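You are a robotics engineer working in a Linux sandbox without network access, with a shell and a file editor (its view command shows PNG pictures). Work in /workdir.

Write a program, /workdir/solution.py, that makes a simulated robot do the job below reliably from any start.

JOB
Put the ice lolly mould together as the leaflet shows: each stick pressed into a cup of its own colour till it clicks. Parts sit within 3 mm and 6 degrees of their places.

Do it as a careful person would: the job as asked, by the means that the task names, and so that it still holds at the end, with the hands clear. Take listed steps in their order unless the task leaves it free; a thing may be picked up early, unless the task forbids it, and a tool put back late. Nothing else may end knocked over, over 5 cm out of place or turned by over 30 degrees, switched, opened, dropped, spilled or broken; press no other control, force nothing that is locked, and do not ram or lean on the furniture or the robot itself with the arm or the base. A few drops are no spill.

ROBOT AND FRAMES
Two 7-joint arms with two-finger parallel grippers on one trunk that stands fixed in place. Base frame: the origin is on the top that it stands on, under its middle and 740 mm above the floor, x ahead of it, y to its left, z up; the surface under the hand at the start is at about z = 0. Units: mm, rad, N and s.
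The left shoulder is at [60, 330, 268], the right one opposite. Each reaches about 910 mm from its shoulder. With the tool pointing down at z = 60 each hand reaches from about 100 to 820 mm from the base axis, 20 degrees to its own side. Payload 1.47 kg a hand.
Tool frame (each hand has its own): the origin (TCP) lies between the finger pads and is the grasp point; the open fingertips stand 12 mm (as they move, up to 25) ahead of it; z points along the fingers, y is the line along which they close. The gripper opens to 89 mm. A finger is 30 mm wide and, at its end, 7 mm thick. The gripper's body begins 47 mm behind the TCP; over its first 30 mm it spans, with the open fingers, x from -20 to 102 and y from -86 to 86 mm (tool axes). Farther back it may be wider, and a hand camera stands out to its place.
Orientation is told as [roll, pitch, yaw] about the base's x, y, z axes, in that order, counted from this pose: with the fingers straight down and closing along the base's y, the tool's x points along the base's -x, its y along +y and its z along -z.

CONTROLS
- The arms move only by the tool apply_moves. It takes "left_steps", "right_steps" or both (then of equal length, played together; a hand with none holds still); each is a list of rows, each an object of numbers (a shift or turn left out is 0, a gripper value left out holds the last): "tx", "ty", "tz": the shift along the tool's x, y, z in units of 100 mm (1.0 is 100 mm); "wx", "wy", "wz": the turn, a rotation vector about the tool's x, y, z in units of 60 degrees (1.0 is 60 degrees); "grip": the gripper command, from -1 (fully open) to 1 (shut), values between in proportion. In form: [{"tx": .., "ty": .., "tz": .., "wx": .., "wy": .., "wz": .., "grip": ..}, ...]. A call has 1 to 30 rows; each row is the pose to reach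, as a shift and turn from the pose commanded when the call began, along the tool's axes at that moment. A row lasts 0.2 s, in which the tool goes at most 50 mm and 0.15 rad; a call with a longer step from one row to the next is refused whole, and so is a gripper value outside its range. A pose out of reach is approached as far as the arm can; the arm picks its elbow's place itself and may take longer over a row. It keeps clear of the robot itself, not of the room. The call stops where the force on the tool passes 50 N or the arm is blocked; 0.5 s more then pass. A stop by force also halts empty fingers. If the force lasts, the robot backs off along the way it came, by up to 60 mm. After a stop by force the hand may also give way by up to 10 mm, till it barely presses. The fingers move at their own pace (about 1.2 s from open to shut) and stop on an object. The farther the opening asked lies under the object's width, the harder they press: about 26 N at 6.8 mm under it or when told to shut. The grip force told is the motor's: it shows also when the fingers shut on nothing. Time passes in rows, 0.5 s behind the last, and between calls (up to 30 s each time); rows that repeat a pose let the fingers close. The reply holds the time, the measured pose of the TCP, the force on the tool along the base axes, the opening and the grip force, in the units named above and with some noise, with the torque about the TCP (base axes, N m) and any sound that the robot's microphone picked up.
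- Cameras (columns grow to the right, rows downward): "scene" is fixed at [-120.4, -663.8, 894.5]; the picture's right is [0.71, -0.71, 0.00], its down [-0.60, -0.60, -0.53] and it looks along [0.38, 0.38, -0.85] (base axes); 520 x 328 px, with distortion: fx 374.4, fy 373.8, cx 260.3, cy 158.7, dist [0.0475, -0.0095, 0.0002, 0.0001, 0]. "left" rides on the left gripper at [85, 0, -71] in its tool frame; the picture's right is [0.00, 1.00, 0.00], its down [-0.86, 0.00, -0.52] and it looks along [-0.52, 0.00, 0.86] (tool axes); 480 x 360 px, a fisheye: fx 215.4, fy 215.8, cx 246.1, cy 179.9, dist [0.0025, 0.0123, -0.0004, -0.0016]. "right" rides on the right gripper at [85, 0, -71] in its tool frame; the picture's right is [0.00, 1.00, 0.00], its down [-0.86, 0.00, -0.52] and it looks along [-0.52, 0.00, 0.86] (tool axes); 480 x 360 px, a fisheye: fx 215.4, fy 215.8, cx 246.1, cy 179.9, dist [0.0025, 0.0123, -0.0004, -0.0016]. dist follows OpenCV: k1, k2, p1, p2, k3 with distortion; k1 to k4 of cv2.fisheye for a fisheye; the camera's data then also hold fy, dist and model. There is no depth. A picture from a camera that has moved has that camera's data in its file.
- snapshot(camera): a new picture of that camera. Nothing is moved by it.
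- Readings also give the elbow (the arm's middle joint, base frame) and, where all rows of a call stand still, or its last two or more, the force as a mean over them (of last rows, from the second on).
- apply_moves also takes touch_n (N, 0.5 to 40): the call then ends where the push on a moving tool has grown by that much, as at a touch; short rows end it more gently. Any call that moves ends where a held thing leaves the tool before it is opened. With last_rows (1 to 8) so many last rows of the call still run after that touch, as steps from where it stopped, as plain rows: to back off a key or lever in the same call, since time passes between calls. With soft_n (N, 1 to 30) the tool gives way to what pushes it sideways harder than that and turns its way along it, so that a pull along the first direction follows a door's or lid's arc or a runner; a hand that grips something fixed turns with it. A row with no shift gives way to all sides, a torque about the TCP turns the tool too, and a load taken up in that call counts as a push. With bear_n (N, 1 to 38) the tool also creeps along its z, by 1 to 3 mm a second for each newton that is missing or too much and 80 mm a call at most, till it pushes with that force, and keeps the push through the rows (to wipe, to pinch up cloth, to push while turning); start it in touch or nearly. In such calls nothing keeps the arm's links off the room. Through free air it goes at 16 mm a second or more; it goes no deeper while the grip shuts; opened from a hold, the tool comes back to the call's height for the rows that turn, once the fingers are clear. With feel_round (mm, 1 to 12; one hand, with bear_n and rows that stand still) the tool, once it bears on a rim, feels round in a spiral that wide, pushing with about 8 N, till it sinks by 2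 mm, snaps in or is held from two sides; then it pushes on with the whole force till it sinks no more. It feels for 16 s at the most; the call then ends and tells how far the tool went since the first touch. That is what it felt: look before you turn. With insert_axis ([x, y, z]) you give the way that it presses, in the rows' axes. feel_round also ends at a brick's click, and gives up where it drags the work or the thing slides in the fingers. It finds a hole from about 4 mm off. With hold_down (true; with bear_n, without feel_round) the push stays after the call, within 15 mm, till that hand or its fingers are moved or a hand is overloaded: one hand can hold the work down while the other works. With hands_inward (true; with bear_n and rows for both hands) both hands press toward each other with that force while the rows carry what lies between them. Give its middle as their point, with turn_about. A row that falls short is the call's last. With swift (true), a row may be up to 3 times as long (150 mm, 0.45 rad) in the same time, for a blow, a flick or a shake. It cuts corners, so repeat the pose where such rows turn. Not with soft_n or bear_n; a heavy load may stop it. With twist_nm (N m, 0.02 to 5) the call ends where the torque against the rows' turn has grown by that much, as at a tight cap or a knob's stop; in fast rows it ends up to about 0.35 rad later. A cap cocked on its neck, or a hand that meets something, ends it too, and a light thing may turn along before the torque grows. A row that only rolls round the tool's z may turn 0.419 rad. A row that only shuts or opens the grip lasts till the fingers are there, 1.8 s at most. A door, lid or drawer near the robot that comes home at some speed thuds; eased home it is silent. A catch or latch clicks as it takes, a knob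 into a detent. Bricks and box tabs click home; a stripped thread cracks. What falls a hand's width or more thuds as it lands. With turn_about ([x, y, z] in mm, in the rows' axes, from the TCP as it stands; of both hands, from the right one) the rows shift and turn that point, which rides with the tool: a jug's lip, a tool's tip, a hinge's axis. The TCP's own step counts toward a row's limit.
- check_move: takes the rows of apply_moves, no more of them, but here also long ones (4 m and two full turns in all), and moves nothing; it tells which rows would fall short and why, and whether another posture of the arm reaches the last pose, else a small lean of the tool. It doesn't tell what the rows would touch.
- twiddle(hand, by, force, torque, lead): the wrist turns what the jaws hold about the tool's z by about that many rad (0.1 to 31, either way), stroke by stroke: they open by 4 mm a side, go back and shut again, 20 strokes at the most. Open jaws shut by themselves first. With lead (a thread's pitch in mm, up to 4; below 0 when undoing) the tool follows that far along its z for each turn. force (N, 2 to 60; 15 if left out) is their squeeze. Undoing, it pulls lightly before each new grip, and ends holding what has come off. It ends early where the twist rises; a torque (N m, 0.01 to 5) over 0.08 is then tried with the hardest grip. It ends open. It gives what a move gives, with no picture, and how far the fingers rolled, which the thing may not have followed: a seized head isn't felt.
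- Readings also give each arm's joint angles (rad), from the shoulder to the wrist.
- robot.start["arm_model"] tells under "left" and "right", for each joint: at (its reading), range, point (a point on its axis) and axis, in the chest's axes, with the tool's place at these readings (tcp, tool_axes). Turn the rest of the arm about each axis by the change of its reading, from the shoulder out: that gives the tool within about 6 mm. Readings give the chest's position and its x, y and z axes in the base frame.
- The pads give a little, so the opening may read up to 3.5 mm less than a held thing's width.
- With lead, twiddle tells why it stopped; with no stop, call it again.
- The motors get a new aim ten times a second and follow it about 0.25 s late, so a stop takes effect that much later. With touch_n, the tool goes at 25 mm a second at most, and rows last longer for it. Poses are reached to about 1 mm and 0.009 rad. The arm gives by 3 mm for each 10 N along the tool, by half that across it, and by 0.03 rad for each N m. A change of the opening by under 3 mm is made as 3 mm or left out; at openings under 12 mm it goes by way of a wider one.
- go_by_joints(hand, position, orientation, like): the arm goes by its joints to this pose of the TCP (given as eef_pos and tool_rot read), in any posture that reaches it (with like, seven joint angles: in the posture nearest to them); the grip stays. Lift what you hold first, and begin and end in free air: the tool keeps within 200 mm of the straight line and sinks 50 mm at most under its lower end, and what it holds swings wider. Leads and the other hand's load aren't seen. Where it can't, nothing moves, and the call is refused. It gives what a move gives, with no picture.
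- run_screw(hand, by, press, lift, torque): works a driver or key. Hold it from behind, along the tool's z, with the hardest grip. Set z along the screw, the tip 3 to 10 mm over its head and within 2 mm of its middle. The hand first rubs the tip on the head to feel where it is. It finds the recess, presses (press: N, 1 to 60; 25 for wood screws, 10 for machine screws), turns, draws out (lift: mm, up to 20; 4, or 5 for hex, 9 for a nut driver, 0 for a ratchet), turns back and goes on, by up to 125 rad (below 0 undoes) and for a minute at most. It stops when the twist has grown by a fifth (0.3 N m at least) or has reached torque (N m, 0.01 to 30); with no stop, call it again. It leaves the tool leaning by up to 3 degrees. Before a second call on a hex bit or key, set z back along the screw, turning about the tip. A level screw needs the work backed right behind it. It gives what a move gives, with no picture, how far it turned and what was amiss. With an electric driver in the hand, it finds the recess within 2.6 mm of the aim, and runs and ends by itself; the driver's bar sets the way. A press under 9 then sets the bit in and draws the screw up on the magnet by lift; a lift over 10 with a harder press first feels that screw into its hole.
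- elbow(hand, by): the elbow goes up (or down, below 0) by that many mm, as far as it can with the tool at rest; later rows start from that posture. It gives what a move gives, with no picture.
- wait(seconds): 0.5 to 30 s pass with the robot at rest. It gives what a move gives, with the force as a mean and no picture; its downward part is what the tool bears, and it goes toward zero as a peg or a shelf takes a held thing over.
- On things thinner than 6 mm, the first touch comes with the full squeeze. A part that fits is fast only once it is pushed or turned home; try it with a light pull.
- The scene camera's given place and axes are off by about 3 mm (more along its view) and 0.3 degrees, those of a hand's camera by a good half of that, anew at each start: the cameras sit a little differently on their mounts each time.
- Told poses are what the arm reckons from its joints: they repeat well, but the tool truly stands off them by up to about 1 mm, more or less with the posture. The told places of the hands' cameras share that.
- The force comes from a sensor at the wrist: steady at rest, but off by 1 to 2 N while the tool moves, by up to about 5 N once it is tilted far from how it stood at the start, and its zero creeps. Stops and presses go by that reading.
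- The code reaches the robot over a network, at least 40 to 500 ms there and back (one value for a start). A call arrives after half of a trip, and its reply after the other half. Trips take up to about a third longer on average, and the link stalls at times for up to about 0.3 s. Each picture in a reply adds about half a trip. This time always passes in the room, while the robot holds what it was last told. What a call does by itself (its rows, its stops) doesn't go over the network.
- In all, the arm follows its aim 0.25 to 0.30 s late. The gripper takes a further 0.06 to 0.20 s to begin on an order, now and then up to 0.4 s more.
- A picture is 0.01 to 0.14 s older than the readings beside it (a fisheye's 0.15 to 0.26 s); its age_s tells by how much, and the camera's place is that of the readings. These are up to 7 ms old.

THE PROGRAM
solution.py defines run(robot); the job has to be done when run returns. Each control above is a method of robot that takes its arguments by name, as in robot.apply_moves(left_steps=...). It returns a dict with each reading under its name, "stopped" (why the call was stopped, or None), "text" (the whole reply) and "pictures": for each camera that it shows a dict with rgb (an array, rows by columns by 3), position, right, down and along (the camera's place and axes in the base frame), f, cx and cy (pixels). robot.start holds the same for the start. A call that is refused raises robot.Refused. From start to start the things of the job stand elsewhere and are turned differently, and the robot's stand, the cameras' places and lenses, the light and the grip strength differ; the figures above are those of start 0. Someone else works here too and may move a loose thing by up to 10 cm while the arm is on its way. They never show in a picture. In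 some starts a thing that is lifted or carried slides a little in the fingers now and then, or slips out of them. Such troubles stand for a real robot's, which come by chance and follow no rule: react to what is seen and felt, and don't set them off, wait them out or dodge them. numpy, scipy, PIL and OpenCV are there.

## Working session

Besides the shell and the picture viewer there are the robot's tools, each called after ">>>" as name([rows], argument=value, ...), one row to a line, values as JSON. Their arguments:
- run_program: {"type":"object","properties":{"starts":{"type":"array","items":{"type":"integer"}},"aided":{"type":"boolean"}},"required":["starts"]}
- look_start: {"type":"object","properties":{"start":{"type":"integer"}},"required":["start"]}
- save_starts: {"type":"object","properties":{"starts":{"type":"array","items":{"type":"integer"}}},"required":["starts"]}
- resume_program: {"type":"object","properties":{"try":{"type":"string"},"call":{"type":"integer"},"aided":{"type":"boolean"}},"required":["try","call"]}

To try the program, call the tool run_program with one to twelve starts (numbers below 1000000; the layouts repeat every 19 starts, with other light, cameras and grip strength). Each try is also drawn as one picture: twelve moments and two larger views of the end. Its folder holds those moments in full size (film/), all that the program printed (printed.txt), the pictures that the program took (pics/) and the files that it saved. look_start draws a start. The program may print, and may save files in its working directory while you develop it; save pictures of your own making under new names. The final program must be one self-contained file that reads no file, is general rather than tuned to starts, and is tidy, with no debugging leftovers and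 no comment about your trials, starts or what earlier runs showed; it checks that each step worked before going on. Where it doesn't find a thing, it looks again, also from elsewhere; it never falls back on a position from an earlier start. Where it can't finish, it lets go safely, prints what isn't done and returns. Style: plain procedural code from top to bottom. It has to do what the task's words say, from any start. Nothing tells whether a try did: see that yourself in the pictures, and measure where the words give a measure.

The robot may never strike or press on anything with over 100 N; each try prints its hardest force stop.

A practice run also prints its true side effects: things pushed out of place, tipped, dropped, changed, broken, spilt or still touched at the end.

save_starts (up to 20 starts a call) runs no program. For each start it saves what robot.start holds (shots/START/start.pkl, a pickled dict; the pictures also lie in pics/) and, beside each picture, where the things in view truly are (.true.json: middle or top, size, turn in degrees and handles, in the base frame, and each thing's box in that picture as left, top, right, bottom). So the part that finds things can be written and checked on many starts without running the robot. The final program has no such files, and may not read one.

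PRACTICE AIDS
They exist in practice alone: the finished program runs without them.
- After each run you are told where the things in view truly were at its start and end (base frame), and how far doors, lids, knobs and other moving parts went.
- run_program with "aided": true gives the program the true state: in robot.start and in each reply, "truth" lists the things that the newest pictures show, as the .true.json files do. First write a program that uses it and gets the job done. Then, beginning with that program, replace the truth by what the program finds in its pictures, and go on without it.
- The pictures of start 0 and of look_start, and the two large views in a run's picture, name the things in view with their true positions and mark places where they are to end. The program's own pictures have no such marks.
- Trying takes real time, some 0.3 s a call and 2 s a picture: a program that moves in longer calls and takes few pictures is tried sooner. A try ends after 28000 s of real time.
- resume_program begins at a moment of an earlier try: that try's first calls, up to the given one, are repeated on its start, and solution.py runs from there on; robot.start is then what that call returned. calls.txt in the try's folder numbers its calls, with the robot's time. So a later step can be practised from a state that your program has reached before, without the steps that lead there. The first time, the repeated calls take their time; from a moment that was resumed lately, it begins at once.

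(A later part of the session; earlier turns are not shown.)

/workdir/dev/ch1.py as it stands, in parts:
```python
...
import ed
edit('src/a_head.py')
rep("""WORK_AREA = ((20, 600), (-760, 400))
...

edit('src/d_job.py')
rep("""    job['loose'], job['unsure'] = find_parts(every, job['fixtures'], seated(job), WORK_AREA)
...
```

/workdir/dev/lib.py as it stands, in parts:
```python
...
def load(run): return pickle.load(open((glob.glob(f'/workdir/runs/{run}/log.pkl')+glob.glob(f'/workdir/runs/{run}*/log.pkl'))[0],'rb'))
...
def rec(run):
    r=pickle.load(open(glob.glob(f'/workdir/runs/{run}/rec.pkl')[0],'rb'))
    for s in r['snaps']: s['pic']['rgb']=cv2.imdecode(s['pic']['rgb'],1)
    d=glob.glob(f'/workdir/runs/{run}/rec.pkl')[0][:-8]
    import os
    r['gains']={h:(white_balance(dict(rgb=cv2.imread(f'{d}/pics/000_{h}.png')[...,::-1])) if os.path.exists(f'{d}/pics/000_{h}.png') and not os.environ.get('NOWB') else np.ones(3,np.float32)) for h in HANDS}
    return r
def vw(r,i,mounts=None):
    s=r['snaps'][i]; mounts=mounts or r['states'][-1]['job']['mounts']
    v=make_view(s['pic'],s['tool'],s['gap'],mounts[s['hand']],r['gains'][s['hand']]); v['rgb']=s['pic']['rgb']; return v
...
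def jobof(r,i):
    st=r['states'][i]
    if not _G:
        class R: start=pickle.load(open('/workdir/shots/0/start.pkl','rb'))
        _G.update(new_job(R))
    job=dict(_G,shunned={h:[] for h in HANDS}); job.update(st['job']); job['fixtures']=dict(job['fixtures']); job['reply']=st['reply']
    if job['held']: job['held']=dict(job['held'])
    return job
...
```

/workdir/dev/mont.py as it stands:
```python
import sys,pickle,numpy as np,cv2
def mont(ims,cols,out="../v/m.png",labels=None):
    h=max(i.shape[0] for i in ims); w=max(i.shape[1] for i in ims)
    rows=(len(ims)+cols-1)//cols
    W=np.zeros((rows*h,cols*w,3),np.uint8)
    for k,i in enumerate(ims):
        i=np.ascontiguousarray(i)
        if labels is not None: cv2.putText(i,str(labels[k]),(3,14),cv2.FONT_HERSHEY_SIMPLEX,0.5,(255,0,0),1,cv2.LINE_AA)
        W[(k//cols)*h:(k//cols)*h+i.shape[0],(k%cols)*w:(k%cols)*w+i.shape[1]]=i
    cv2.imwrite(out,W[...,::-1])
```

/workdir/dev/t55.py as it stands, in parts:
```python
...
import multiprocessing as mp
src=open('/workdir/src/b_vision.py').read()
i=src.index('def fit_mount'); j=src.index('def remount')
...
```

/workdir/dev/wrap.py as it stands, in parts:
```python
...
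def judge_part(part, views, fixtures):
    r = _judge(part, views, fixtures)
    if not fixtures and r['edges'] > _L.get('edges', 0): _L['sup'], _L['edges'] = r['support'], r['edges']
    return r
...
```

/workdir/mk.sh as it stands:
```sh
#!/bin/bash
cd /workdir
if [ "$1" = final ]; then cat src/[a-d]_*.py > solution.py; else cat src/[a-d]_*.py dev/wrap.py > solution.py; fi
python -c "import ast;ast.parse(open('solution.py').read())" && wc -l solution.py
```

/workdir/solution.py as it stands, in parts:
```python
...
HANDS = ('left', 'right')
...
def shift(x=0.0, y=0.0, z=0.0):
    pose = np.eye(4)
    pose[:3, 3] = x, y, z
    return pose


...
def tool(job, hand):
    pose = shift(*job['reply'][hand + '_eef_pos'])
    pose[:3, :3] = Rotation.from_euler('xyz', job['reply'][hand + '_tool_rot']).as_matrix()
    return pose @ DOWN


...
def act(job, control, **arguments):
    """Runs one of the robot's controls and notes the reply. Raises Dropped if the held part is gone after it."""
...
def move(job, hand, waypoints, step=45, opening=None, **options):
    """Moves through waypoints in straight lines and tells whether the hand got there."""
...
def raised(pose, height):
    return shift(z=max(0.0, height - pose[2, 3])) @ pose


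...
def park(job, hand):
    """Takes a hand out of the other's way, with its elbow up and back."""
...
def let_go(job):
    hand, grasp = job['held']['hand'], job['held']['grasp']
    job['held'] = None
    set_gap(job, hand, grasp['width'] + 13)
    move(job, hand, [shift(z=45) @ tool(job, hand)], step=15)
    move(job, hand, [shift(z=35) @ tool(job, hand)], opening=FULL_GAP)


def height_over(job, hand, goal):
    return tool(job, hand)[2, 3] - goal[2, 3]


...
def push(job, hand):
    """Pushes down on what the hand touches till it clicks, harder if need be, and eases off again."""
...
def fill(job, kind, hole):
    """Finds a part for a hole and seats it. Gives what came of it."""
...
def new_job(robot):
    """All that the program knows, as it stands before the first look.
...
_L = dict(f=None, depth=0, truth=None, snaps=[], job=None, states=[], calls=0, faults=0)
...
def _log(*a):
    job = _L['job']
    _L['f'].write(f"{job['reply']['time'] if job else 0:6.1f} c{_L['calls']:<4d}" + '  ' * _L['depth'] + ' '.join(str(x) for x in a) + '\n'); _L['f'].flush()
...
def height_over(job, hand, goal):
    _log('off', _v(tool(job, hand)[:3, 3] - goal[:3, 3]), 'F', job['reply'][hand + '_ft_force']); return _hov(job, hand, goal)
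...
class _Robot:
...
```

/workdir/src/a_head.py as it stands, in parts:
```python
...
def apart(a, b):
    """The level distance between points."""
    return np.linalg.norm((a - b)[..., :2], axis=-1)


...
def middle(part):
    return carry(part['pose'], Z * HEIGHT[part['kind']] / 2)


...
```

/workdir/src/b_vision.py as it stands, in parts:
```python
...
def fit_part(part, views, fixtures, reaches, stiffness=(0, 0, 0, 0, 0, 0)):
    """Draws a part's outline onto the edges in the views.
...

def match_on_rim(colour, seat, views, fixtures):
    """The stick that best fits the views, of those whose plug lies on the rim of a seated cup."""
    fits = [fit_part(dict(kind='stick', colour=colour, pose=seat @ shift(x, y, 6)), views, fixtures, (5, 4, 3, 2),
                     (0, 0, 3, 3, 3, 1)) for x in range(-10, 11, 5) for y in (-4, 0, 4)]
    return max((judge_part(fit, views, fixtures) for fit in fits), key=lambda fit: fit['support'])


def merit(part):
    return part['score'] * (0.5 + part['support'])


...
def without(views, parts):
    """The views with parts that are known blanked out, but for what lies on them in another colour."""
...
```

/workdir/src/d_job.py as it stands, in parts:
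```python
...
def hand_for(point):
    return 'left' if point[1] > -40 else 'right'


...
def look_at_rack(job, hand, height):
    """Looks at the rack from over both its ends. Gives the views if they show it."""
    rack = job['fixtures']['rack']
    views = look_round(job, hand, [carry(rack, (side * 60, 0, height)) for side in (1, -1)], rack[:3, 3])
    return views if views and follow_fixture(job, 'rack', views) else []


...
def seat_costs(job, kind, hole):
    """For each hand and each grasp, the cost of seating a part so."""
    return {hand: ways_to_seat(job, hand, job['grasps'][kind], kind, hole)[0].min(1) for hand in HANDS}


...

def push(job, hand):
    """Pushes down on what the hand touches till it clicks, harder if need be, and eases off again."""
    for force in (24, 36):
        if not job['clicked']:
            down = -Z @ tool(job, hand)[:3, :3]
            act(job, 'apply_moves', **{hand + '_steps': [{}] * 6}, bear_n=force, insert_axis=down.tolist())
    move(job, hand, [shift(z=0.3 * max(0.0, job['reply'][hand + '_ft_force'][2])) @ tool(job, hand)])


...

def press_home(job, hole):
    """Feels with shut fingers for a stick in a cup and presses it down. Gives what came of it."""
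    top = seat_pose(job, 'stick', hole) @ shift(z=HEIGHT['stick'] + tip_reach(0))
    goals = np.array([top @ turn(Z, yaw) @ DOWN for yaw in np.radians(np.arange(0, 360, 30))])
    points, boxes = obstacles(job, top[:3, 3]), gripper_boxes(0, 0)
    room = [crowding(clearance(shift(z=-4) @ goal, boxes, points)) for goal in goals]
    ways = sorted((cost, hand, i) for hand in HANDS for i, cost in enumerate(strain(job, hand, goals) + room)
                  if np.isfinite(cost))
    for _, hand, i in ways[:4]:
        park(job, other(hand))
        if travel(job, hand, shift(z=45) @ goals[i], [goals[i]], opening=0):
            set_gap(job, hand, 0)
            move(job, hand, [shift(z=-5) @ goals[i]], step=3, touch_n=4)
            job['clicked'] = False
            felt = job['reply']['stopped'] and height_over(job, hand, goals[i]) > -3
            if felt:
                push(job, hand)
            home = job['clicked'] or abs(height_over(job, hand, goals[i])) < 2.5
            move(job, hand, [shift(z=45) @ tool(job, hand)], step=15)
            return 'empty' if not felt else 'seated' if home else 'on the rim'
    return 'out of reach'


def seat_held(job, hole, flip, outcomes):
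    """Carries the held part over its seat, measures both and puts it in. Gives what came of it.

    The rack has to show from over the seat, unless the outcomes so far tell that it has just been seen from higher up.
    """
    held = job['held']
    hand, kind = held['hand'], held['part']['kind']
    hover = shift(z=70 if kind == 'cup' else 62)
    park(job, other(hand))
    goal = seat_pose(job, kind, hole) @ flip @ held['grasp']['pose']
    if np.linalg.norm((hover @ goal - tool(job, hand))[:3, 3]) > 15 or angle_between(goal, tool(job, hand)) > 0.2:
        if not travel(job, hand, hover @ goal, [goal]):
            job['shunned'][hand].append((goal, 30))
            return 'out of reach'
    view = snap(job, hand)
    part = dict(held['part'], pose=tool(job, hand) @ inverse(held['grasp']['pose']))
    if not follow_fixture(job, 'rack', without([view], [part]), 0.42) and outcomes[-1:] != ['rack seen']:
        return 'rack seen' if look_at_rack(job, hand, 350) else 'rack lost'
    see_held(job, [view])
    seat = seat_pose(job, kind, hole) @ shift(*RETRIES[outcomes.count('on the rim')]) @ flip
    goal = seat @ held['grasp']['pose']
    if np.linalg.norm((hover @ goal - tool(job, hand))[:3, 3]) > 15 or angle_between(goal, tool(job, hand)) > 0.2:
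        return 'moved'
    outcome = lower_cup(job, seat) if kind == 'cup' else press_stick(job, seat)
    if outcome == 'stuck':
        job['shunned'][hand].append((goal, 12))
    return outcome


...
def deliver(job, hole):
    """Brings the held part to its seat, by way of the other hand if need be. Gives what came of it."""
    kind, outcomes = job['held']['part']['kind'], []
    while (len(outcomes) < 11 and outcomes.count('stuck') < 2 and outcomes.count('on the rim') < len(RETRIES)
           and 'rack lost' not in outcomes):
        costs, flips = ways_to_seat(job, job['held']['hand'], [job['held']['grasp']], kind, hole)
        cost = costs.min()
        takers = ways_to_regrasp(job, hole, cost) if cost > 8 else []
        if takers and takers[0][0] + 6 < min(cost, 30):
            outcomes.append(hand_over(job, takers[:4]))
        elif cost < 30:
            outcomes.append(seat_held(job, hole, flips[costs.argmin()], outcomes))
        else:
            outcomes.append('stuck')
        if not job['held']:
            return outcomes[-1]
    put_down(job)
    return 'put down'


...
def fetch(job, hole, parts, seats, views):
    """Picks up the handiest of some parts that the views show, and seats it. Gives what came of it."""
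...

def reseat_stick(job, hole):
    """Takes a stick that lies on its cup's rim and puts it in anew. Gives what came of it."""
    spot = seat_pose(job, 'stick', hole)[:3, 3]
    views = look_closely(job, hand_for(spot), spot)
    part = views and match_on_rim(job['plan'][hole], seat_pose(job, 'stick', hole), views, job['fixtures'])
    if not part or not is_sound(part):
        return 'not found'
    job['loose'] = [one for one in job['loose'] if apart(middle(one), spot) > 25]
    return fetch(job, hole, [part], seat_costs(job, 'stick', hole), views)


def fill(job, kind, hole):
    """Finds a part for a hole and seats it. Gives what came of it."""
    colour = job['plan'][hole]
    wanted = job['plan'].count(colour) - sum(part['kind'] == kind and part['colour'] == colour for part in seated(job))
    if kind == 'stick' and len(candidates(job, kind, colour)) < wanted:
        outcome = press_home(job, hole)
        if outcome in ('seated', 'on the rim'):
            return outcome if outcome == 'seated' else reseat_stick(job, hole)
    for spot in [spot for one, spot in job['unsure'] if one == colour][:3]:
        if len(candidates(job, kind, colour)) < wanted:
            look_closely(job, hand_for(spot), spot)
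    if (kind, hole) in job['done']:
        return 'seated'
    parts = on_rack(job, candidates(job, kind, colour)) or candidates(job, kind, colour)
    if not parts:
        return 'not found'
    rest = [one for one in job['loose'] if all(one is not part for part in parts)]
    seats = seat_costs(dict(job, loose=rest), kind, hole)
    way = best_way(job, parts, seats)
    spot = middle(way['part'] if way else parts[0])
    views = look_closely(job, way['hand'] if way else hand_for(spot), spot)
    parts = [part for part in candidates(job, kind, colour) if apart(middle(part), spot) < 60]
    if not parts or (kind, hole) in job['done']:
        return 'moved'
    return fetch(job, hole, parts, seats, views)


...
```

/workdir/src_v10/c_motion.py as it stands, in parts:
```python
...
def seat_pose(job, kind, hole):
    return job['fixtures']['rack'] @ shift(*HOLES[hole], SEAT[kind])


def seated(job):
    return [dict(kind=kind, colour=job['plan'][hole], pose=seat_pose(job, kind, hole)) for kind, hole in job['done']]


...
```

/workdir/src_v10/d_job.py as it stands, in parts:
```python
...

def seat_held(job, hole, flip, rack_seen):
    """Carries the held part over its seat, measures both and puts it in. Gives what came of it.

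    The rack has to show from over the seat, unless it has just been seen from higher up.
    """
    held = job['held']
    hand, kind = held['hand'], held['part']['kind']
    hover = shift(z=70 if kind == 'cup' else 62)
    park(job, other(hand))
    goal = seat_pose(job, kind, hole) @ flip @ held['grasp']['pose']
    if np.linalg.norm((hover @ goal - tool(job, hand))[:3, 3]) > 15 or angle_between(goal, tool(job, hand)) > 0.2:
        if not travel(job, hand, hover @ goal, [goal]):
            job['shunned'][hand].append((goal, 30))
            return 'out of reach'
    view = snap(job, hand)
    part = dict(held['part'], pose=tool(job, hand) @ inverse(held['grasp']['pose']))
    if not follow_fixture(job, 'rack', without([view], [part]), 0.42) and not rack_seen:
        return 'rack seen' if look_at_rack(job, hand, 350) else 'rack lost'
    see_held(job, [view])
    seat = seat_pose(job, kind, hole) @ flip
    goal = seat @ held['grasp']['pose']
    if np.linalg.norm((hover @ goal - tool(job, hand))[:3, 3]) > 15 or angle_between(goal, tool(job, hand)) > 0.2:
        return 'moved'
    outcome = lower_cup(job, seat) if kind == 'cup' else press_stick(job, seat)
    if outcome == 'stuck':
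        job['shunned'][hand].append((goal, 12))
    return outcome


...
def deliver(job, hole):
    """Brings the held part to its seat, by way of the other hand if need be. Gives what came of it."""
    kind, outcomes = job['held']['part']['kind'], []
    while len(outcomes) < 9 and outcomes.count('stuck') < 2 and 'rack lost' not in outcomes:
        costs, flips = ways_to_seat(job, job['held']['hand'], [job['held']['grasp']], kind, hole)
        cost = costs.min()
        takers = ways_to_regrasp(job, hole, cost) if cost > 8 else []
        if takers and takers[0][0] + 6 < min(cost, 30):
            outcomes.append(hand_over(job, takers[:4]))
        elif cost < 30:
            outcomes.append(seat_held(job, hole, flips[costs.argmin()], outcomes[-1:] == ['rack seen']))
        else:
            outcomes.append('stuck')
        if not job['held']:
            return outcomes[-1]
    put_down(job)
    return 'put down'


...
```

```bash
cd /workdir; head -c 300 runs/040_start182/printed.txt; python - <<'E'
import pickle
r=pickle.load(open('/workdir/runs/037_start182/rec.pkl','rb'))
pickle.dump(r['states'][25],open('dev/st182a.pkl','wb')); print(r['states'][25]['calls'])
E
cat > dev/stress.py <<'E'

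MIS = ((0, 4), (5, 0), (0, -4), (-5, 0), (3, 3), (-3, 3))
_seat_held = seat_held
_R0 = RETRIES
def seat_held(job, hole, flip, outcomes):
    global RETRIES
    first = job['held']['part']['kind'] == 'stick' and hole not in job.setdefault('mis', set())
    RETRIES = (MIS[hole],) + _R0[1:] if first else _R0
    r = _seat_held(job, hole, flip, outcomes)
    if job.get('plan') and first and r not in ('out of reach', 'moved', 'rack seen'): job['mis'].add(hole)
    return r
def run_from(robot, path):
    robot.start.setdefault('arm_model', _MODEL)
    for h in HANDS:
        if h not in robot.start['pictures']: robot.start['pictures'][h] = robot.snapshot(camera=h)['pictures'][h]
    _L['f'] = open('log.txt', 'w')
    job = new_job(_Robot(robot)); _L['job'] = job
    job.update(_pk.load(open(path, 'rb'))['job']); job['reply'] = robot.wait(seconds=0.5)
    for hole in range(6):
        for i in range(3):
            if fill(job, 'stick', hole) == 'seated':
                job['done'].append(('stick', hole)); break
    for h in HANDS: park(job, h)
    _pk.dump(dict(snaps=_L['snaps'], states=_L['states']), open('rec.pkl', 'wb'))
E
./mk.sh; cat dev/stress.py >> solution.py; cat >> solution.py <<'E'
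def press_stick(job, seat):
    hand = job['held']['hand']
    goal = seat @ job['held']['grasp']['pose']
    job['clicked'] = False
    move(job, hand, [shift(z=62) @ goal])
    move(job, hand, [shift(z=10) @ goal], step=5, touch_n=6)
    entered = height_over(job, hand, goal) < 38
    if entered:
        move(job, hand, [shift(z=-5) @ goal], step=1.2, touch_n=8)
        height_over(job, hand, goal)
        if not job['clicked']:
            down = -Z @ tool(job, hand)[:3, :3]
            act(job, 'apply_moves', **{hand + '_steps': [{}] * 3}, bear_n=24, feel_round=4, insert_axis=down.tolist())
            _log('FEEL', [l for l in job['reply']['text'].split('\n') if not l.startswith(('left', 'right', 'chest', 'time', 'truth'))][:3])
            height_over(job, hand, goal)
        push(job, hand)
    if job['clicked'] or height_over(job, hand, goal) < 1:
        let_go(job); _log('press_stick', job['clicked'])
        return 'seated' if job['clicked'] else 'left in the cup'
    move(job, hand, [raised(tool(job, hand), goal[2, 3] + 62)], step=15); _log('press_stick RIM')
    return 'on the rim' if entered else 'stuck'
def run(robot): run_from(robot, '/workdir/dev/st182a.pkl')
E
cat > dev/pl.sh <<'E'
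#!/bin/bash
for f in /workdir/runs/$1_*/log.txt; do echo == $f; grep -E "fill stick| off |press_|sound|stop:|reseat|FEEL|Trace|Error" $f | grep -v close_on | awk '/fill stick/{f=1} f' | sed 's/  */ /g; s/the force on the tool changed by as m[uch]*//; s/stop: stopped in//' | cut -c1-${2:-150}; done
E
chmod +x dev/pl.sh
```

```text
1 (0, 3) cupz up 62.0 before ([-1.0, -1.0, 42.0], 46.0, 0) [-3.0, 1.0, -16.0] h 4.2 [0.7, 0.1, 4.6]  after ([-1.0, -1.0, 34.0], 46.0, 1)
1 (0, -3) cupz up 74.0 before ([0.0, 0.0, 34.0], 52.0, 1) [3.0, 1.0, -22.0] h 4.1 [-0.3, -1.0, 2.6]  after ([0.0, 0.0, 34.0], 46.0, 1)
1 (3, 0) cupz up 76.0 before195
1806 solution.py
```

>>> resume_program(try="037_start182", call=195, aided=true)

```text
start 182: the program ran to its end; ended at 869 s after 206 calls; force stops 0; side effects: none; picture: runs/041_start182/film.png
truly, at the start (base frame, mm): lolly rack middle [251.0, -215.0, 30.0], turned -81.0 degrees; purple lolly cup middle [242.0, -27.0, 46.0], turned -90.0 degrees; orange lolly cup middle [385.0, 31.0, 38.0], turned 147.0 degrees; green lolly cup middle [284.0, 51.0, 46.0], turned -78.0 degrees; green lolly cup middle [300.0, -58.0, 46.0], turned -68.0 degrees; orange lolly cup middle [382.0, -58.0, 38.0], turned -113.0 degrees; purple lolly cup middle [322.0, 117.0, 46.0], turned -90.0 degrees; purple lolly stick middle [322.0, -455.0, 55.0], turned -90.0 degrees; orange lolly stick middle [242.0, -383.0, 55.0], turned -90.0 degrees; green lolly stick middle [229.0, -597.0, 18.0], turned -113.0 degrees; green lolly stick middle [322.0, -383.0, 55.0], turned -90.0 degrees; orange lolly stick middle [291.0, -550.0, 26.0], turned -131.0 degrees; purple lolly stick middle [242.0, -455.0, 55.0], turned -90.0 degrees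; lolly mould leaflet middle [558.0, -146.0, 133.0], turned -86.0 degrees; blue school t-shirt middle [500.0, 224.0, 32.0], its own corners (two of the hem, then the upper outer ends) [[421.0, 220.0, 1.0], [493.0, 228.0, 1.0], [549.0, 126.0, 1.0], [445.0, 301.0, 1.0]], the middle of its top edge [584.0, 202.0, 5.0], 20% lying open; lolly cup board middle [282.0, 45.0, 4.0], turned -90.0 degrees
truly, at the end (base frame, mm): lolly rack middle [251.0, -220.0, 30.0], turned -83.0 degrees; purple lolly cup middle [211.0, -163.0, 46.0], turned -83.0 degrees; orange lolly cup middle [220.0, -225.0, 46.0], turned -83.0 degrees; green lolly cup middle [275.0, -155.0, 46.0], turned -83.0 degrees; green lolly cup middle [228.0, -286.0, 46.0], turned -83.0 degrees; orange lolly cup middle [283.0, -216.0, 46.0], turned -83.0 degrees; purple lolly cup middle [291.0, -277.0, 46.0], turned -83.0 degrees; purple lolly stick middle [290.0, -277.0, 76.0], turned -83.0 degrees; orange lolly stick middle [283.0, -216.0, 76.0], turned 97.0 degrees; green lolly stick middle [228.0, -285.0, 76.0], turned -83.0 degrees; green lolly stick middle [275.0, -155.0, 76.0], turned -82.0 degrees; orange lolly stick middle [220.0, -225.0, 75.0], turned 98.0 degrees; purple lolly stick middle [211.0, -163.0, 76.0], turned 97.0 degrees; lolly stick board middle [282.0, -455.0, 28.0], turned -90.0 degrees; blue school t-shirt middle [500.0, 224.0, 32.0], its own corners (two of the hem, then the upper outer ends) [[421.0, 220.0, 1.0], [493.0, 228.0, 1.0], [549.0, 126.0, 1.0], [445.0, 301.0, 1.0]], the middle of its top edge [584.0, 202.0, 5.0], 20% lying open
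```

```bash
cd /workdir; dev/pl.sh 041 330
```

```text
== /workdir/runs/041_start182/log.txt
 391.6 c0 fill stick 0 green S0
 438.8 c22 off [-0.5, 0.1, 9.4] F [0.4, -0.4, 0.3]
 438.8 c23  row 10 (right hand):  [([277.3, -147.2, 121.8], [0.7, -0.4, 0.3])]
 441.7 c23 off [0.2, 0.4, 4.7] F [0.7, -0.4, 0.3]
 441.7 c24  row 3 (right hand): it sank and bears again, or is held fro snap [([275.4, -149.9, 115.7], [-0.4, -0.7, 1.8])]
 449.4 c24 FEEL ['the right tool went since the first touch: [-2.3, -3.5, -6.1]', 'heard: snap', 'stopped in row 3 (right hand): it sank and bears again, or is held from two sides; the commanded pose is now the measured one']
 449.4 c24 off [-1.7, -2.3, -1.4] F [-0.4, -0.7, 1.8]
 455.6 c28 press_stick True
 455.6 c28 fill stick 1 orange S4
 504.4 c50 off [0.2, 0.2, 9.9] F [0.3, -0.5, -0.2]
 504.4 c51  row 7 (right hand):  [([285.0, -215.0, 122.5], [0.3, -0.5, 0.0])]
 506.8 c51 off [0.7, 0.3, 7.1] F [0.3, -0.5, 0.0]
 506.8 c52  row 3 (right hand): it sank and bears again, or is held fro snap [([285.1, -217.5, 115.9], [-0.7, -0.6, 3.1])]
 520.9 c52 FEEL ['the right tool went since the first touch: [-0.3, -2.8, -6.4]', 'heard: snap', 'stopped in row 3 (right hand): it sank and bears again, or is held from two sides; the commanded pose is now the measured one']
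 520.9 c52 off [0.8, -2.2, 0.5] F [-0.7, -0.6, 3.1]
 527.2 c56 press_stick True
 527.2 c56 fill stick 2 purple S8
 575.0 c78 off [-0.6, -0.6, 10.1] F [0.3, -0.2, 0.2]
 575.0 c79  row 9 (right hand):  [([290.0, -279.3, 121.2], [0.8, -0.2, 0.7])]
 577.8 c79 off [-0.1, -0.1, 5.0] F [0.8, -0.2, 0.7]
 577.8 c80  row 3 (right hand): it sank and bears again, or is held fro snap [([293.8, -278.4, 114.9], [-0.5, -0.4, 2.5])]
 584.7 c80 FEEL ['the right tool went since the first touch: [2.8, 0.7, -6.0]', 'heard: snap', 'stopped in row 3 (right hand): it sank and bears again, or is held from two sides; the commanded pose is now the measured one']
 584.7 c80 off [3.7, 0.8, -1.3] F [-0.5, -0.4, 2.5]
 591.0 c84 press_stick True
 591.0 c84 fill stick 3 purple S12
 635.6 c106 off [-0.5, -0.8, 9.7] F [0.1, 0.0, -0.3]
 635.6 c107  row 8 (right hand):  [([212.1, -158.9, 121.3], [0.4, 0.1, 1.0])]
 638.1 c107 off [-0.1, 0.2, 5.8] F [0.4, 0.1, 1.0]
 638.1 c108  row 3 (right hand): it sank and bears again, or is held fro snap [([213.1, -161.8, 115.1], [-0.3, -1.0, 3.8])]
 654.2 c108 FEEL ['the right tool went since the first touch: [0.1, -3.7, -5.9]', 'heard: snap', 'stopped in row 3 (right hand): it sank and bears again, or is held from two sides; the commanded pose is now the measured one']
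 654.2 c108 off [0.9, -2.7, -0.4] F [-0.3, -1.0, 3.8]
 660.6 c112 press_stick True
 660.6 c112 fill stick 4 orange S16
 753.1 c151 off [-0.5, -0.4, 9.2] F [0.5, 1.1, -0.1]
 753.1 c152  row 10 (left hand):  [([222.5, -216.1, 129.8], [-0.1, 1.3, 0.8])]
 756.1 c152 off [-0.4, -0.9, 4.6] F [-0.1, 1.3, 0.8]
 756.1 c153  row 3 (left hand): it sank and bears again, or is held from snap [([219.9, -213.2, 124.0], [0.2, 1.5, 1.6])]
 765.2 c153 FEEL ['the left tool went since the first touch: [-3.1, 3.3, -5.6]', 'heard: snap', 'stopped in row 3 (left hand): it sank and bears again, or is held from two sides; the commanded pose is now the measured one']
 765.2 c153 off [-3.0, 2.0, -1.2] F [0.2, 1.5, 1.6]
 771.7 c157 press_stick True
 771.7 c157 fill stick 5 green S23
 848.0 c195 off [-0.4, -0.4, 10.2] F [0.6, 0.9, 0.2]
 848.0 c196  row 10 (left hand):  [([241.8, -281.0, 129.4], [0.4, 0.8, 0.8])]
 850.9 c196 off [0.2, -0.2, 6.3] F [0.4, 0.8, 0.8]
 850.9 c197  row 3 (left hand): it sank and bears again, or is held from snap [([239.7, -284.0, 123.3], [0.3, 1.6, 2.0])]
 856.9 c197 FEEL ['the left tool went since the first touch: [-2.3, -2.8, -6.0]', 'heard: snap', 'stopped in row 3 (left hand): it sank and bears again, or is held from two sides; the commanded pose is now the measured one']
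 856.9 c197 off [-1.9, -3.2, 0.2] F [0.3, 1.6, 2.0]
 863.2 c201 press_stick True
```

```bash
cd /workdir/dev; grep -E "look_closely" ../runs/037_start171/log.txt | awk '$1>700 && $1<1700' | sed 's/  */ /g' | cut -c1-110 | head; cat > t163.py <<'E'
from lib import *
import re
cases=[]
for run,hole,col,sel in (('033_start163',5,'green',[(59,87),(62,97),(63,99),(67,107),(69,111),(73,119)]),('037_start171',1,'orange',None)):
    r=rec(run)
    if sel is None:
        sel=[(int(re.search(r'S(\d+)',l).group(1)),int(re.search(r'P(\d+)',l).group(1))) for l in open(f'../runs/{run}/log.txt') if 'look_closely' in l and ', 33.0]' in l and abs(float(re.search(r'\[[\d.]+, (-?[\d.]+)',l).group(1))+146)<14]
    for S,P in sel:
        job=jobof(r,S); views=[vw(r,i) for i in (P-1,P)]; seat=seat_pose(job,'stick',hole)
        tr=min([t for t in r['snaps'][P]['truth'] if t['name']==col+' lolly stick'],key=lambda t:np.linalg.norm(t['centre']-seat[:3,3]))
        out=[]
        for stiff,z,blank in (((0,0,3,3,3,1),6,0),((0,0,1,.1,.1,1),4,0),((0,0,1,.1,.1,1),4,1)):
            vs=without(views,[p for p in seated(job) if p['colour']==job['plan'][hole]]) if blank else views
            fits=[judge_part(fit_part(dict(kind='stick',colour=job['plan'][hole],pose=seat@shift(x,y,z)),vs,job['fixtures'],(5,4,3,2),stiff),vs,job['fixtures']) for x in range(-10,11,5) for y in (-4,0,4)]
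            b=max(fits,key=lambda f:f['support'])
            out.append(f"{np.round(middle(b)-tr['centre'],0)} t{np.degrees(np.arccos(b['pose'][2,2])):.0f} {b['support']:.2f} {b['score']:.0f}")
        print(run[-3:],S,'tilt',tr['tilt'],' | '.join(out))
E
python t163.py
```

```text
 706.4 c347 look_closely -> right [305.0, -138.0, 33.0] views 2 P67 loose 6 or-cup[309.0, -165.0, 76.0] t72 y6
 838.0 c408 look_closely -> right [312.0, -202.0, 33.0] views 2 P77 loose 4 pu-stick[311.0, -169.0, 78.0] t67 
 909.1 c432 look_closely -> right [311.0, -169.0, 78.0] views 2 P81 loose 2 S48
 964.4 c462 look_closely -> right [308.0, -146.0, 33.0] views 2 P87 loose 2 S50
1097.9 c524 look_closely -> right [311.0, -149.0, 33.0] views 2 P99 loose 3 S53
1236.4 c591 look_closely -> right [311.0, -149.0, 33.0] views 2 P111 loose 2 S56
1375.2 c658 look_closely -> right [312.0, -150.0, 33.0] views 2 P123 loose 3 S59
1512.2 c725 look_closely -> right [314.0, -153.0, 33.0] views 2 P135 loose 2 S62
1647.3 c792 look_closely -> right [314.0, -154.0, 33.0] views 2 P147 loose 3 S65
163 59 tilt 0 [ 1. -1. -1.] t1 0.74 1115 | [ 1. -2. -1.] t2 0.73 1140 | [ 1. -1. -1.] t1 0.85 112
163 62 tilt 0 [ 1. -1. -1.] t0 0.61 1419 | [ 1. -1. -1.] t1 0.62 1423 | [ 2. -1. -1.] t1 0.96 465
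163 63 tilt 0 [ 1. -2. -1.] t0 0.68 817 | [ 1. -2. -2.] t1 0.69 855 | [ 1. -2. -2.] t0 0.72 -1
163 67 tilt 0 [ 0. -1.  0.] t0 0.72 1095 | [-0. -1. -1.] t1 0.72 1114 | [ 0. -1. -1.] t0 0.84 120
163 69 tilt 0 [-0. -1. -1.] t0 0.62 826 | [-0. -2. -2.] t2 0.66 859 | [ 0. -1. -2.] t1 0.69 13
163 73 tilt 0 [ 0. -1. -0.] t1 0.66 856 | [ 0. -2. -1.] t3 0.66 872 | [ 1. -1. -1.] t1 0.72 26
171 42 tilt 9 [-1.  1.  2.] t2 0.40 853 | [-0. -0.  0.] t9 0.52 920 | [-1.  0.  0.] t9 0.76 109
171 50 tilt 9 [1. 1. 2.] t2 0.39 839 | [ 0.  0. -0.] t9 0.51 908 | [ 0.  0. -0.] t7 0.71 85
171 53 tilt 9 [0. 2. 2.] t2 0.40 859 | [0. 1. 0.] t9 0.50 946 | [0. 1. 0.] t8 0.71 100
171 56 tilt 9 [0. 1. 1.] t2 0.38 847 | [ 1. -0. -1.] t8 0.51 942 | [ 0. -0. -1.] t8 0.74 96
171 59 tilt 9 [0. 0. 1.] t2 0.40 866 | [-0.  0. -0.] t8 0.54 937 | [ 0. -0.  0.] t8 0.75 85
171 62 tilt 9 [0. 1. 1.] t2 0.39 845 | [-0.  0. -0.] t8 0.53 914 | [-0.  0. -0.] t8 0.75 85
171 65 tilt 9 [0. 1. 1.] t2 0.42 857 | [0. 1. 0.] t8 0.51 907 | [0. 1. 0.] t8 0.72 94
```

```bash
cd /workdir; python - <<'E'
p='src/a_head.py'; s=open(p).read()
import re
s=re.sub(r"RETRIES = .*\n","",s)
open(p,'w').write(s)

p='src/b_vision.py'; s=open(p).read()
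a=s.index('def match_on_rim'); b=s.index('def merit')
s=s[:a]+'''def match_on_rim(colour, seat, views, fixtures):
    """The stick that best fits the views, of those that lie on a seated cup's rim or are cocked in its mouth."""
    fits = [fit_part(dict(kind='stick', colour=colour, pose=seat @ shift(x, y, 4)), views, fixtures, (5, 4, 3, 2),
                     (0, 0, 1, 0.1, 0.1, 1)) for x in range(-10, 11, 5) for y in (-4, 0, 4)]
    return max((judge_part(fit, views, fixtures) for fit in fits), key=lambda fit: fit['edges'] * fit['support'])


'''+s[b:]
open(p,'w').write(s)

p='src/d_job.py'; s=open(p).read()
a=s.index('def push'); b=s.index('def press_home')
s=s[:a]+'''def push(job, hand, **options):
    """Pushes firmly down on what the hand touches, unless that has clicked already, and eases off again."""
    if not job['clicked']:
        down = -Z @ tool(job, hand)[:3, :3]
        act(job, 'apply_moves', **{hand + '_steps': [{}] * 8}, bear_n=30, insert_axis=down.tolist(), **options)
    load = job['reply'][hand + '_ft_force'][2]
    if load > 4:
        move(job, hand, [shift(z=0.3 * load) @ tool(job, hand)])


def press_stick(job, seat):
    """Presses the held stick into its cup and lets go. Feels round for the cup's mouth if the plug rests on the rim.

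    A firm push is kept for a plug that has found the mouth: on the rim it would wedge the stick and drag the rack.
    """
    hand = job['held']['hand']
    goal = seat @ job['held']['grasp']['pose']
    move(job, hand, [shift(z=62) @ goal])
    move(job, hand, [shift(z=11) @ goal], step=5, touch_n=6)
    job['clicked'], entered = False, height_over(job, hand, goal) < 38
    if entered:
        move(job, hand, [shift(z=-6) @ goal], step=1.2, touch_n=8)
        push(job, hand, feel_round=5)
        if height_over(job, hand, goal) < 4:
            push(job, hand)
    if job['clicked'] or height_over(job, hand, goal) < 1:
        let_go(job)
        return 'seated' if job['clicked'] else 'left in the cup'
    move(job, hand, [raised(tool(job, hand), goal[2, 3] + 62)], step=15)
    return 'on the rim' if entered else 'stuck'


'''+s[b:]
s=s.replace('''def seat_held(job, hole, flip, outcomes):
    """Carries the held part over its seat, measures both and puts it in. Gives what came of it.

    The rack has to show from over the seat, unless the outcomes so far tell that it has just been seen from higher up.
''','''def seat_held(job, hole, flip, rack_seen):
    """Carries the held part over its seat, measures both and puts it in. Gives what came of it.

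    The rack has to show from over the seat, unless it has just been seen from higher up.
''')
s=s.replace("0.42) and outcomes[-1:] != ['rack seen']:","0.42) and not rack_seen:")
s=s.replace("@ shift(*RETRIES[outcomes.count('on the rim')]) @ flip","@ flip")
s=s.replace('''    while (len(outcomes) < 11 and outcomes.count('stuck') < 2 and outcomes.count('on the rim') < len(RETRIES)
           and 'rack lost' not in outcomes):
''','''    while len(outcomes) < 9 and outcomes.count('stuck') < 2 and 'rack lost' not in outcomes:
''')
s=s.replace("flips[costs.argmin()], outcomes))","flips[costs.argmin()], outcomes[-1:] == ['rack seen']))")
a=s.index('def reseat_stick'); b=s.index('def fill')
s=s[:a]+'''def reseat_stick(job, hole):
    """Takes a stick that lies on its cup's rim and puts it in anew. Gives what came of it."""
    colour, views = job['plan'][hole], look_at_rack(job, hand_for(job['fixtures']['rack'][:3, 3]), 280)
    views = without(views, [part for part in seated(job) if part['colour'] == colour])
    part = views and match_on_rim(colour, seat_pose(job, 'stick', hole), views, job['fixtures'])
    if not part or part['support'] < 0.45:
        return 'not found'
    job['loose'] = [one for one in job['loose'] if apart(middle(one), middle(part)) > 40]
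    return fetch(job, hole, [part], seat_costs(job, 'stick', hole), views)


'''+s[b:]
open(p,'w').write(s)

p='dev/stress.py'; s=open(p).read()
a=s.index('_seat_held = '); b=s.index('def run_from')
s=s[:a]+'''_ps = press_stick
def press_stick(job, seat):
    n = job['mis'] = job.get('mis', -1) + 1
    off = MIS[n % len(MIS)]; _log('FEEL aim off by', off)
    return _ps(job, seat @ shift(*off))
'''+s[b:]
s=s.replace("MIS = ((0, 4), (5, 0), (0, -4), (-5, 0), (3, 3), (-3, 3))","MIS = ((0, 2.5), (8, 0), (0, 0), (0, -5), (-3, 0), (0, 7), (0, 0), (4, 4), (-2, 2))")
open(p,'w').write(s)
E
awk 'length>120{print FILENAME": "FNR}' src/*.py; cd dev; sed -i "s/b=max(fits,key=lambda f:f\['support'\])/b=max(fits,key=lambda f:f['support']*f['edges'])/; s/for stiff,z,blank in (.*):/for stiff,z,blank in (((0,0,1,.1,.1,1),4,1),):/" t163.py; python t163.py; cd ..; ./mk.sh; cat dev/stress.py >> solution.py
```

```text
163 59 tilt 0 [ 1. -1. -1.] t1 0.85 111
163 62 tilt 0 [ 2. -1. -1.] t1 0.96 465
163 63 tilt 0 [ 1. -1. -1.] t2 0.71 -10
163 67 tilt 0 [ 0. -1. -1.] t0 0.84 120
163 69 tilt 0 [ 0. -1. -2.] t1 0.69 13
163 73 tilt 0 [ 1. -1. -1.] t1 0.72 26
171 42 tilt 9 [-1.  0.  0.] t9 0.75 115
171 50 tilt 9 [ 0.  0. -0.] t7 0.71 85
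171 53 tilt 9 [0. 1. 0.] t8 0.71 100
171 56 tilt 9 [ 0. -0. -1.] t8 0.74 96
171 59 tilt 9 [ 0. -0.  0.] t8 0.75 85
171 62 tilt 9 [-0.  0. -0.] t7 0.73 86
171 65 tilt 9 [0. 1. 0.] t8 0.72 94
1810 solution.py
```

>>> run_program(starts=[171,175,183,185], aided=true)

```text
start 171: the program ran to its end; ended at 954 s after 443 calls; force stops 0; side effects: none; picture: runs/042_start171/film.png
truly, at the start (base frame, mm): lolly rack middle [268.0, -145.0, 30.0], turned -84.0 degrees; purple lolly cup middle [248.0, 39.0, 46.0], turned -91.0 degrees; orange lolly cup middle [435.0, 134.0, 14.0], turned 88.0 degrees; green lolly cup middle [316.0, 132.0, 46.0], turned -175.0 degrees; green lolly cup middle [314.0, 13.0, 46.0], turned 46.0 degrees; orange lolly cup middle [250.0, 111.0, 46.0], turned -91.0 degrees; purple lolly cup middle [386.0, 32.0, 38.0], turned 146.0 degrees; purple lolly stick middle [322.0, -405.0, 55.0], turned -90.0 degrees; orange lolly stick middle [242.0, -333.0, 55.0], turned -90.0 degrees; green lolly stick middle [274.0, -526.0, 18.0], turned 6.0 degrees; green lolly stick middle [322.0, -333.0, 55.0], turned -90.0 degrees; orange lolly stick middle [378.0, -508.0, 16.0], turned -56.0 degrees; purple lolly stick middle [93.0, -506.0, 18.0], turned 33.0 degrees; lolly mould leaflet middle [533.0, -168.0, 133.0], turned -91.0 degrees; dial middle [800.0, -190.0, 208.0], turned to 0.0 degrees (shut 0.0, open 355.0); lolly cup board middle [290.0, 110.0, 4.0], turned -91.0 degrees
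truly, at the end (base frame, mm): lolly rack middle [274.0, -145.0, 30.0], turned -86.0 degrees; purple lolly cup middle [238.0, -86.0, 46.0], turned -86.0 degrees; orange lolly cup middle [243.0, -147.0, 46.0], turned 95.0 degrees; green lolly cup middle [248.0, -209.0, 46.0], turned 95.0 degrees; green lolly cup middle [301.0, -81.0, 46.0], turned 95.0 degrees; orange lolly cup middle [306.0, -142.0, 46.0], turned 94.0 degrees; purple lolly cup middle [311.0, -204.0, 46.0], turned 94.0 degrees; purple lolly stick middle [311.0, -203.0, 76.0], turned 95.0 degrees; orange lolly stick middle [306.0, -142.0, 76.0], turned -85.0 degrees; green lolly stick middle [248.0, -209.0, 75.0], turned 96.0 degrees; green lolly stick middle [301.0, -81.0, 76.0], turned 95.0 degrees; orange lolly stick middle [243.0, -147.0, 76.0], turned 95.0 degrees; purple lolly stick middle [238.0, -86.0, 76.0], turned -86.0 degrees; lolly stick board middle [282.0, -405.0, 28.0], turned -90.0 degrees; blue school t-shirt middle [500.0, 274.0, 32.0], its own corners (two of the hem, then the upper outer ends) [[421.0, 269.0, 1.0], [493.0, 278.0, 1.0], [549.0, 176.0, 1.0], [445.0, 351.0, 1.0]], the middle of its top edge [584.0, 252.0, 5.0], 20% lying open
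truly, parts that move: dial turns from 0 (shut) to 355 (open) degrees: 0 at the start, 0 to 0 on the way, 0 at the end
The mould is put together.

start 175: the program ran to its end; ended at 830 s after 499 calls; force stops 0; side effects: none; picture: runs/042_start175/film.png
truly, at the start (base frame, mm): lolly rack middle [296.0, -194.0, 30.0], turned -138.0 degrees; purple lolly cup middle [242.0, -27.0, 46.0], turned -90.0 degrees; orange lolly cup middle [380.0, -3.0, 38.0], turned -107.0 degrees; green lolly cup middle [209.0, 114.0, 46.0], turned -2.0 degrees; green lolly cup middle [306.0, -3.0, 46.0], turned -72.0 degrees; orange lolly cup middle [242.0, 45.0, 46.0], turned -90.0 degrees; purple lolly cup middle [322.0, 117.0, 46.0], turned -90.0 degrees; purple lolly stick middle [313.0, -462.0, 55.0], turned -87.0 degrees; orange lolly stick middle [267.0, -420.0, 26.0], turned 20.0 degrees; green lolly stick middle [183.0, -548.0, 22.0], turned -5.0 degrees; green lolly stick middle [359.0, -368.0, 22.0], turned 157.0 degrees; orange lolly stick middle [317.0, -534.0, 55.0], turned -87.0 degrees; purple lolly stick middle [233.0, -466.0, 55.0], turned -87.0 degrees; lolly cup board middle [282.0, 45.0, 4.0], turned -90.0 degrees; lolly stick board middle [273.0, -464.0, 28.0], turned -87.0 degrees; lolly mould leaflet middle [560.0, -262.0, 133.0], turned -88.0 degrees
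truly, at the end (base frame, mm): lolly rack middle [299.0, -194.0, 30.0], turned -139.0 degrees; purple lolly cup middle [325.0, -130.0, 46.0], turned 41.0 degrees; orange lolly cup middle [320.0, -219.0, 46.0], turned -139.0 degrees; green lolly cup middle [231.0, -211.0, 46.0], turned 41.0 degrees; green lolly cup middle [367.0, -178.0, 46.0], turned -139.0 degrees; orange lolly cup middle [278.0, -170.0, 46.0], turned 41.0 degrees; purple lolly cup middle [273.0, -259.0, 46.0], turned -139.0 degrees; purple lolly stick middle [273.0, -259.0, 76.0], turned 41.0 degrees; orange lolly stick middle [277.0, -170.0, 75.0], turned -139.0 degrees; green lolly stick middle [367.0, -178.0, 76.0], turned 42.0 degrees; green lolly stick middle [231.0, -211.0, 76.0], turned -139.0 degrees; orange lolly stick middle [319.0, -219.0, 76.0], turned 41.0 degrees; purple lolly stick middle [325.0, -129.0, 75.0], turned 41.0 degrees; lolly stick board middle [273.0, -464.0, 28.0], turned -87.0 degrees; blue school t-shirt middle [500.0, 224.0, 32.0], its own corners (two of the hem, then the upper outer ends) [[421.0, 220.0, 1.0], [493.0, 228.0, 1.0], [549.0, 126.0, 1.0], [445.0, 301.0, 1.0]], the middle of its top edge [584.0, 202.0, 5.0], 20% lying open
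The mould is put together.

start 183: the program ran to its end; ended at 996 s after 574 calls; force stops 0; side effects: none; picture: runs/042_start183/film.png
truly, at the start (base frame, mm): lolly rack middle [267.0, -258.0, 30.0], turned 173.0 degrees; purple lolly cup middle [147.0, -19.0, 14.0], turned -108.0 degrees; orange lolly cup middle [312.0, 31.0, 46.0], turned -85.0 degrees; green lolly cup middle [227.0, 96.0, 46.0], turned -85.0 degrees; green lolly cup middle [376.0, -33.0, 38.0], turned 142.0 degrees; orange lolly cup middle [232.0, 25.0, 46.0], turned -85.0 degrees; purple lolly cup middle [279.0, -55.0, 46.0], turned 144.0 degrees; purple lolly stick middle [340.0, -455.0, 54.0], turned 77.0 degrees; orange lolly stick middle [242.0, -383.0, 55.0], turned -90.0 degrees; green lolly stick middle [192.0, -534.0, 22.0], turned -31.0 degrees; green lolly stick middle [322.0, -383.0, 55.0], turned -90.0 degrees; orange lolly stick middle [362.0, -560.0, 18.0], turned 108.0 degrees; purple lolly stick middle [242.0, -455.0, 55.0], turned -90.0 degrees; lolly mould leaflet middle [542.0, -218.0, 133.0], turned -85.0 degrees; lolly cup board middle [272.0, 28.0, 4.0], turned -85.0 degrees; blue school t-shirt middle [500.0, 224.0, 32.0], its own corners (two of the hem, then the upper outer ends) [[421.0, 219.0, 1.0], [493.0, 228.0, 1.0], [549.0, 126.0, 1.0], [445.0, 301.0, 1.0]], the middle of its top edge [584.0, 202.0, 5.0], 20% lying open
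truly, at the end (base frame, mm): lolly rack middle [272.0, -259.0, 30.0], turned 175.0 degrees; purple lolly cup middle [207.0, -285.0, 46.0], turned -6.0 degrees; orange lolly cup middle [275.0, -227.0, 46.0], turned -5.0 degrees; green lolly cup middle [214.0, -222.0, 46.0], turned 175.0 degrees; green lolly cup middle [330.0, -297.0, 46.0], turned 174.0 degrees; orange lolly cup middle [269.0, -291.0, 46.0], turned 175.0 degrees; purple lolly cup middle [337.0, -233.0, 46.0], turned 174.0 degrees; purple lolly stick middle [337.0, -233.0, 76.0], turned 174.0 degrees; orange lolly stick middle [276.0, -227.0, 76.0], turned -6.0 degrees; green lolly stick middle [330.0, -297.0, 75.0], turned -5.0 degrees; green lolly stick middle [214.0, -222.0, 77.0], turned -6.0 degrees; orange lolly stick middle [270.0, -291.0, 75.0], turned 174.0 degrees; purple lolly stick middle [208.0, -285.0, 75.0], turned -6.0 degrees; lolly stick board middle [282.0, -455.0, 28.0], turned -90.0 degrees; blue school t-shirt middle [500.0, 224.0, 32.0], its own corners (two of the hem, then the upper outer ends) [[421.0, 219.0, 1.0], [493.0, 228.0, 1.0], [549.0, 126.0, 1.0], [445.0, 301.0, 1.0]], the middle of its top edge [584.0, 202.0, 5.0], 20% lying open
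The mould is put together.

start 185: the program ran to its end; ended at 964 s after 503 calls; force stops 0; side effects: none; picture: runs/042_start185/film.png
truly, at the start (base frame, mm): lolly rack middle [247.0, -213.0, 30.0], turned 41.0 degrees; purple lolly cup middle [385.0, 52.0, 38.0], turned 48.0 degrees; orange lolly cup middle [210.0, -19.0, 46.0], turned 87.0 degrees; green lolly cup middle [265.0, -33.0, 46.0], turned 73.0 degrees; green lolly cup middle [354.0, -53.0, 46.0], turned 70.0 degrees; orange lolly cup middle [230.0, 49.0, 46.0], turned -10.0 degrees; purple lolly cup middle [261.0, 115.0, 46.0], turned -167.0 degrees; purple lolly stick middle [321.0, -464.0, 55.0], turned -94.0 degrees; orange lolly stick middle [246.0, -387.0, 55.0], turned -94.0 degrees; green lolly stick middle [237.0, -530.0, 55.0], turned -94.0 degrees; green lolly stick middle [326.0, -392.0, 55.0], turned -94.0 degrees; orange lolly stick middle [274.0, -577.0, 18.0], turned -3.0 degrees; purple lolly stick middle [242.0, -458.0, 55.0], turned -94.0 degrees; lolly mould leaflet middle [500.0, -262.0, 133.0], turned -89.0 degrees; lolly cup board middle [282.0, 45.0, 4.0], turned -90.0 degrees; blue school t-shirt middle [500.0, 224.0, 32.0], its own corners (two of the hem, then the upper outer ends) [[421.0, 220.0, 1.0], [493.0, 228.0, 1.0], [549.0, 126.0, 1.0], [445.0, 301.0, 1.0]], the middle of its top edge [584.0, 202.0, 5.0], 20% lying open
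truly, at the end (base frame, mm): lolly rack middle [243.0, -229.0, 30.0], turned 34.0 degrees; purple lolly cup middle [277.0, -167.0, 46.0], turned -146.0 degrees; orange lolly cup middle [226.0, -202.0, 46.0], turned -146.0 degrees; green lolly cup middle [174.0, -236.0, 46.0], turned 33.0 degrees; green lolly cup middle [313.0, -221.0, 46.0], turned 34.0 degrees; orange lolly cup middle [261.0, -255.0, 46.0], turned 34.0 degrees; purple lolly cup middle [210.0, -290.0, 46.0], turned -146.0 degrees; purple lolly stick middle [210.0, -291.0, 76.0], turned 34.0 degrees; orange lolly stick middle [261.0, -255.0, 76.0], turned 34.0 degrees; green lolly stick middle [313.0, -221.0, 76.0], turned 34.0 degrees; green lolly stick middle [175.0, -236.0, 75.0], turned 33.0 degrees; orange lolly stick middle [226.0, -202.0, 76.0], turned -146.0 degrees; purple lolly stick middle [277.0, -167.0, 75.0], turned -147.0 degrees; lolly stick board middle [282.0, -461.0, 28.0], turned -94.0 degrees; blue school t-shirt middle [500.0, 224.0, 32.0], its own corners (two of the hem, then the upper outer ends) [[421.0, 220.0, 1.0], [493.0, 228.0, 1.0], [549.0, 126.0, 1.0], [445.0, 301.0, 1.0]], the middle of its top edge [584.0, 202.0, 5.0], 20% lying open; lolly mould leaflet middle [508.0, -257.0, 133.0], turned -89.0 degrees
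truly, parts that move: dial turns from 0 (shut) to 355 (open) degrees: 0 at the start, 0 to 0 on the way, 0 at the end
The mould is put together.
```

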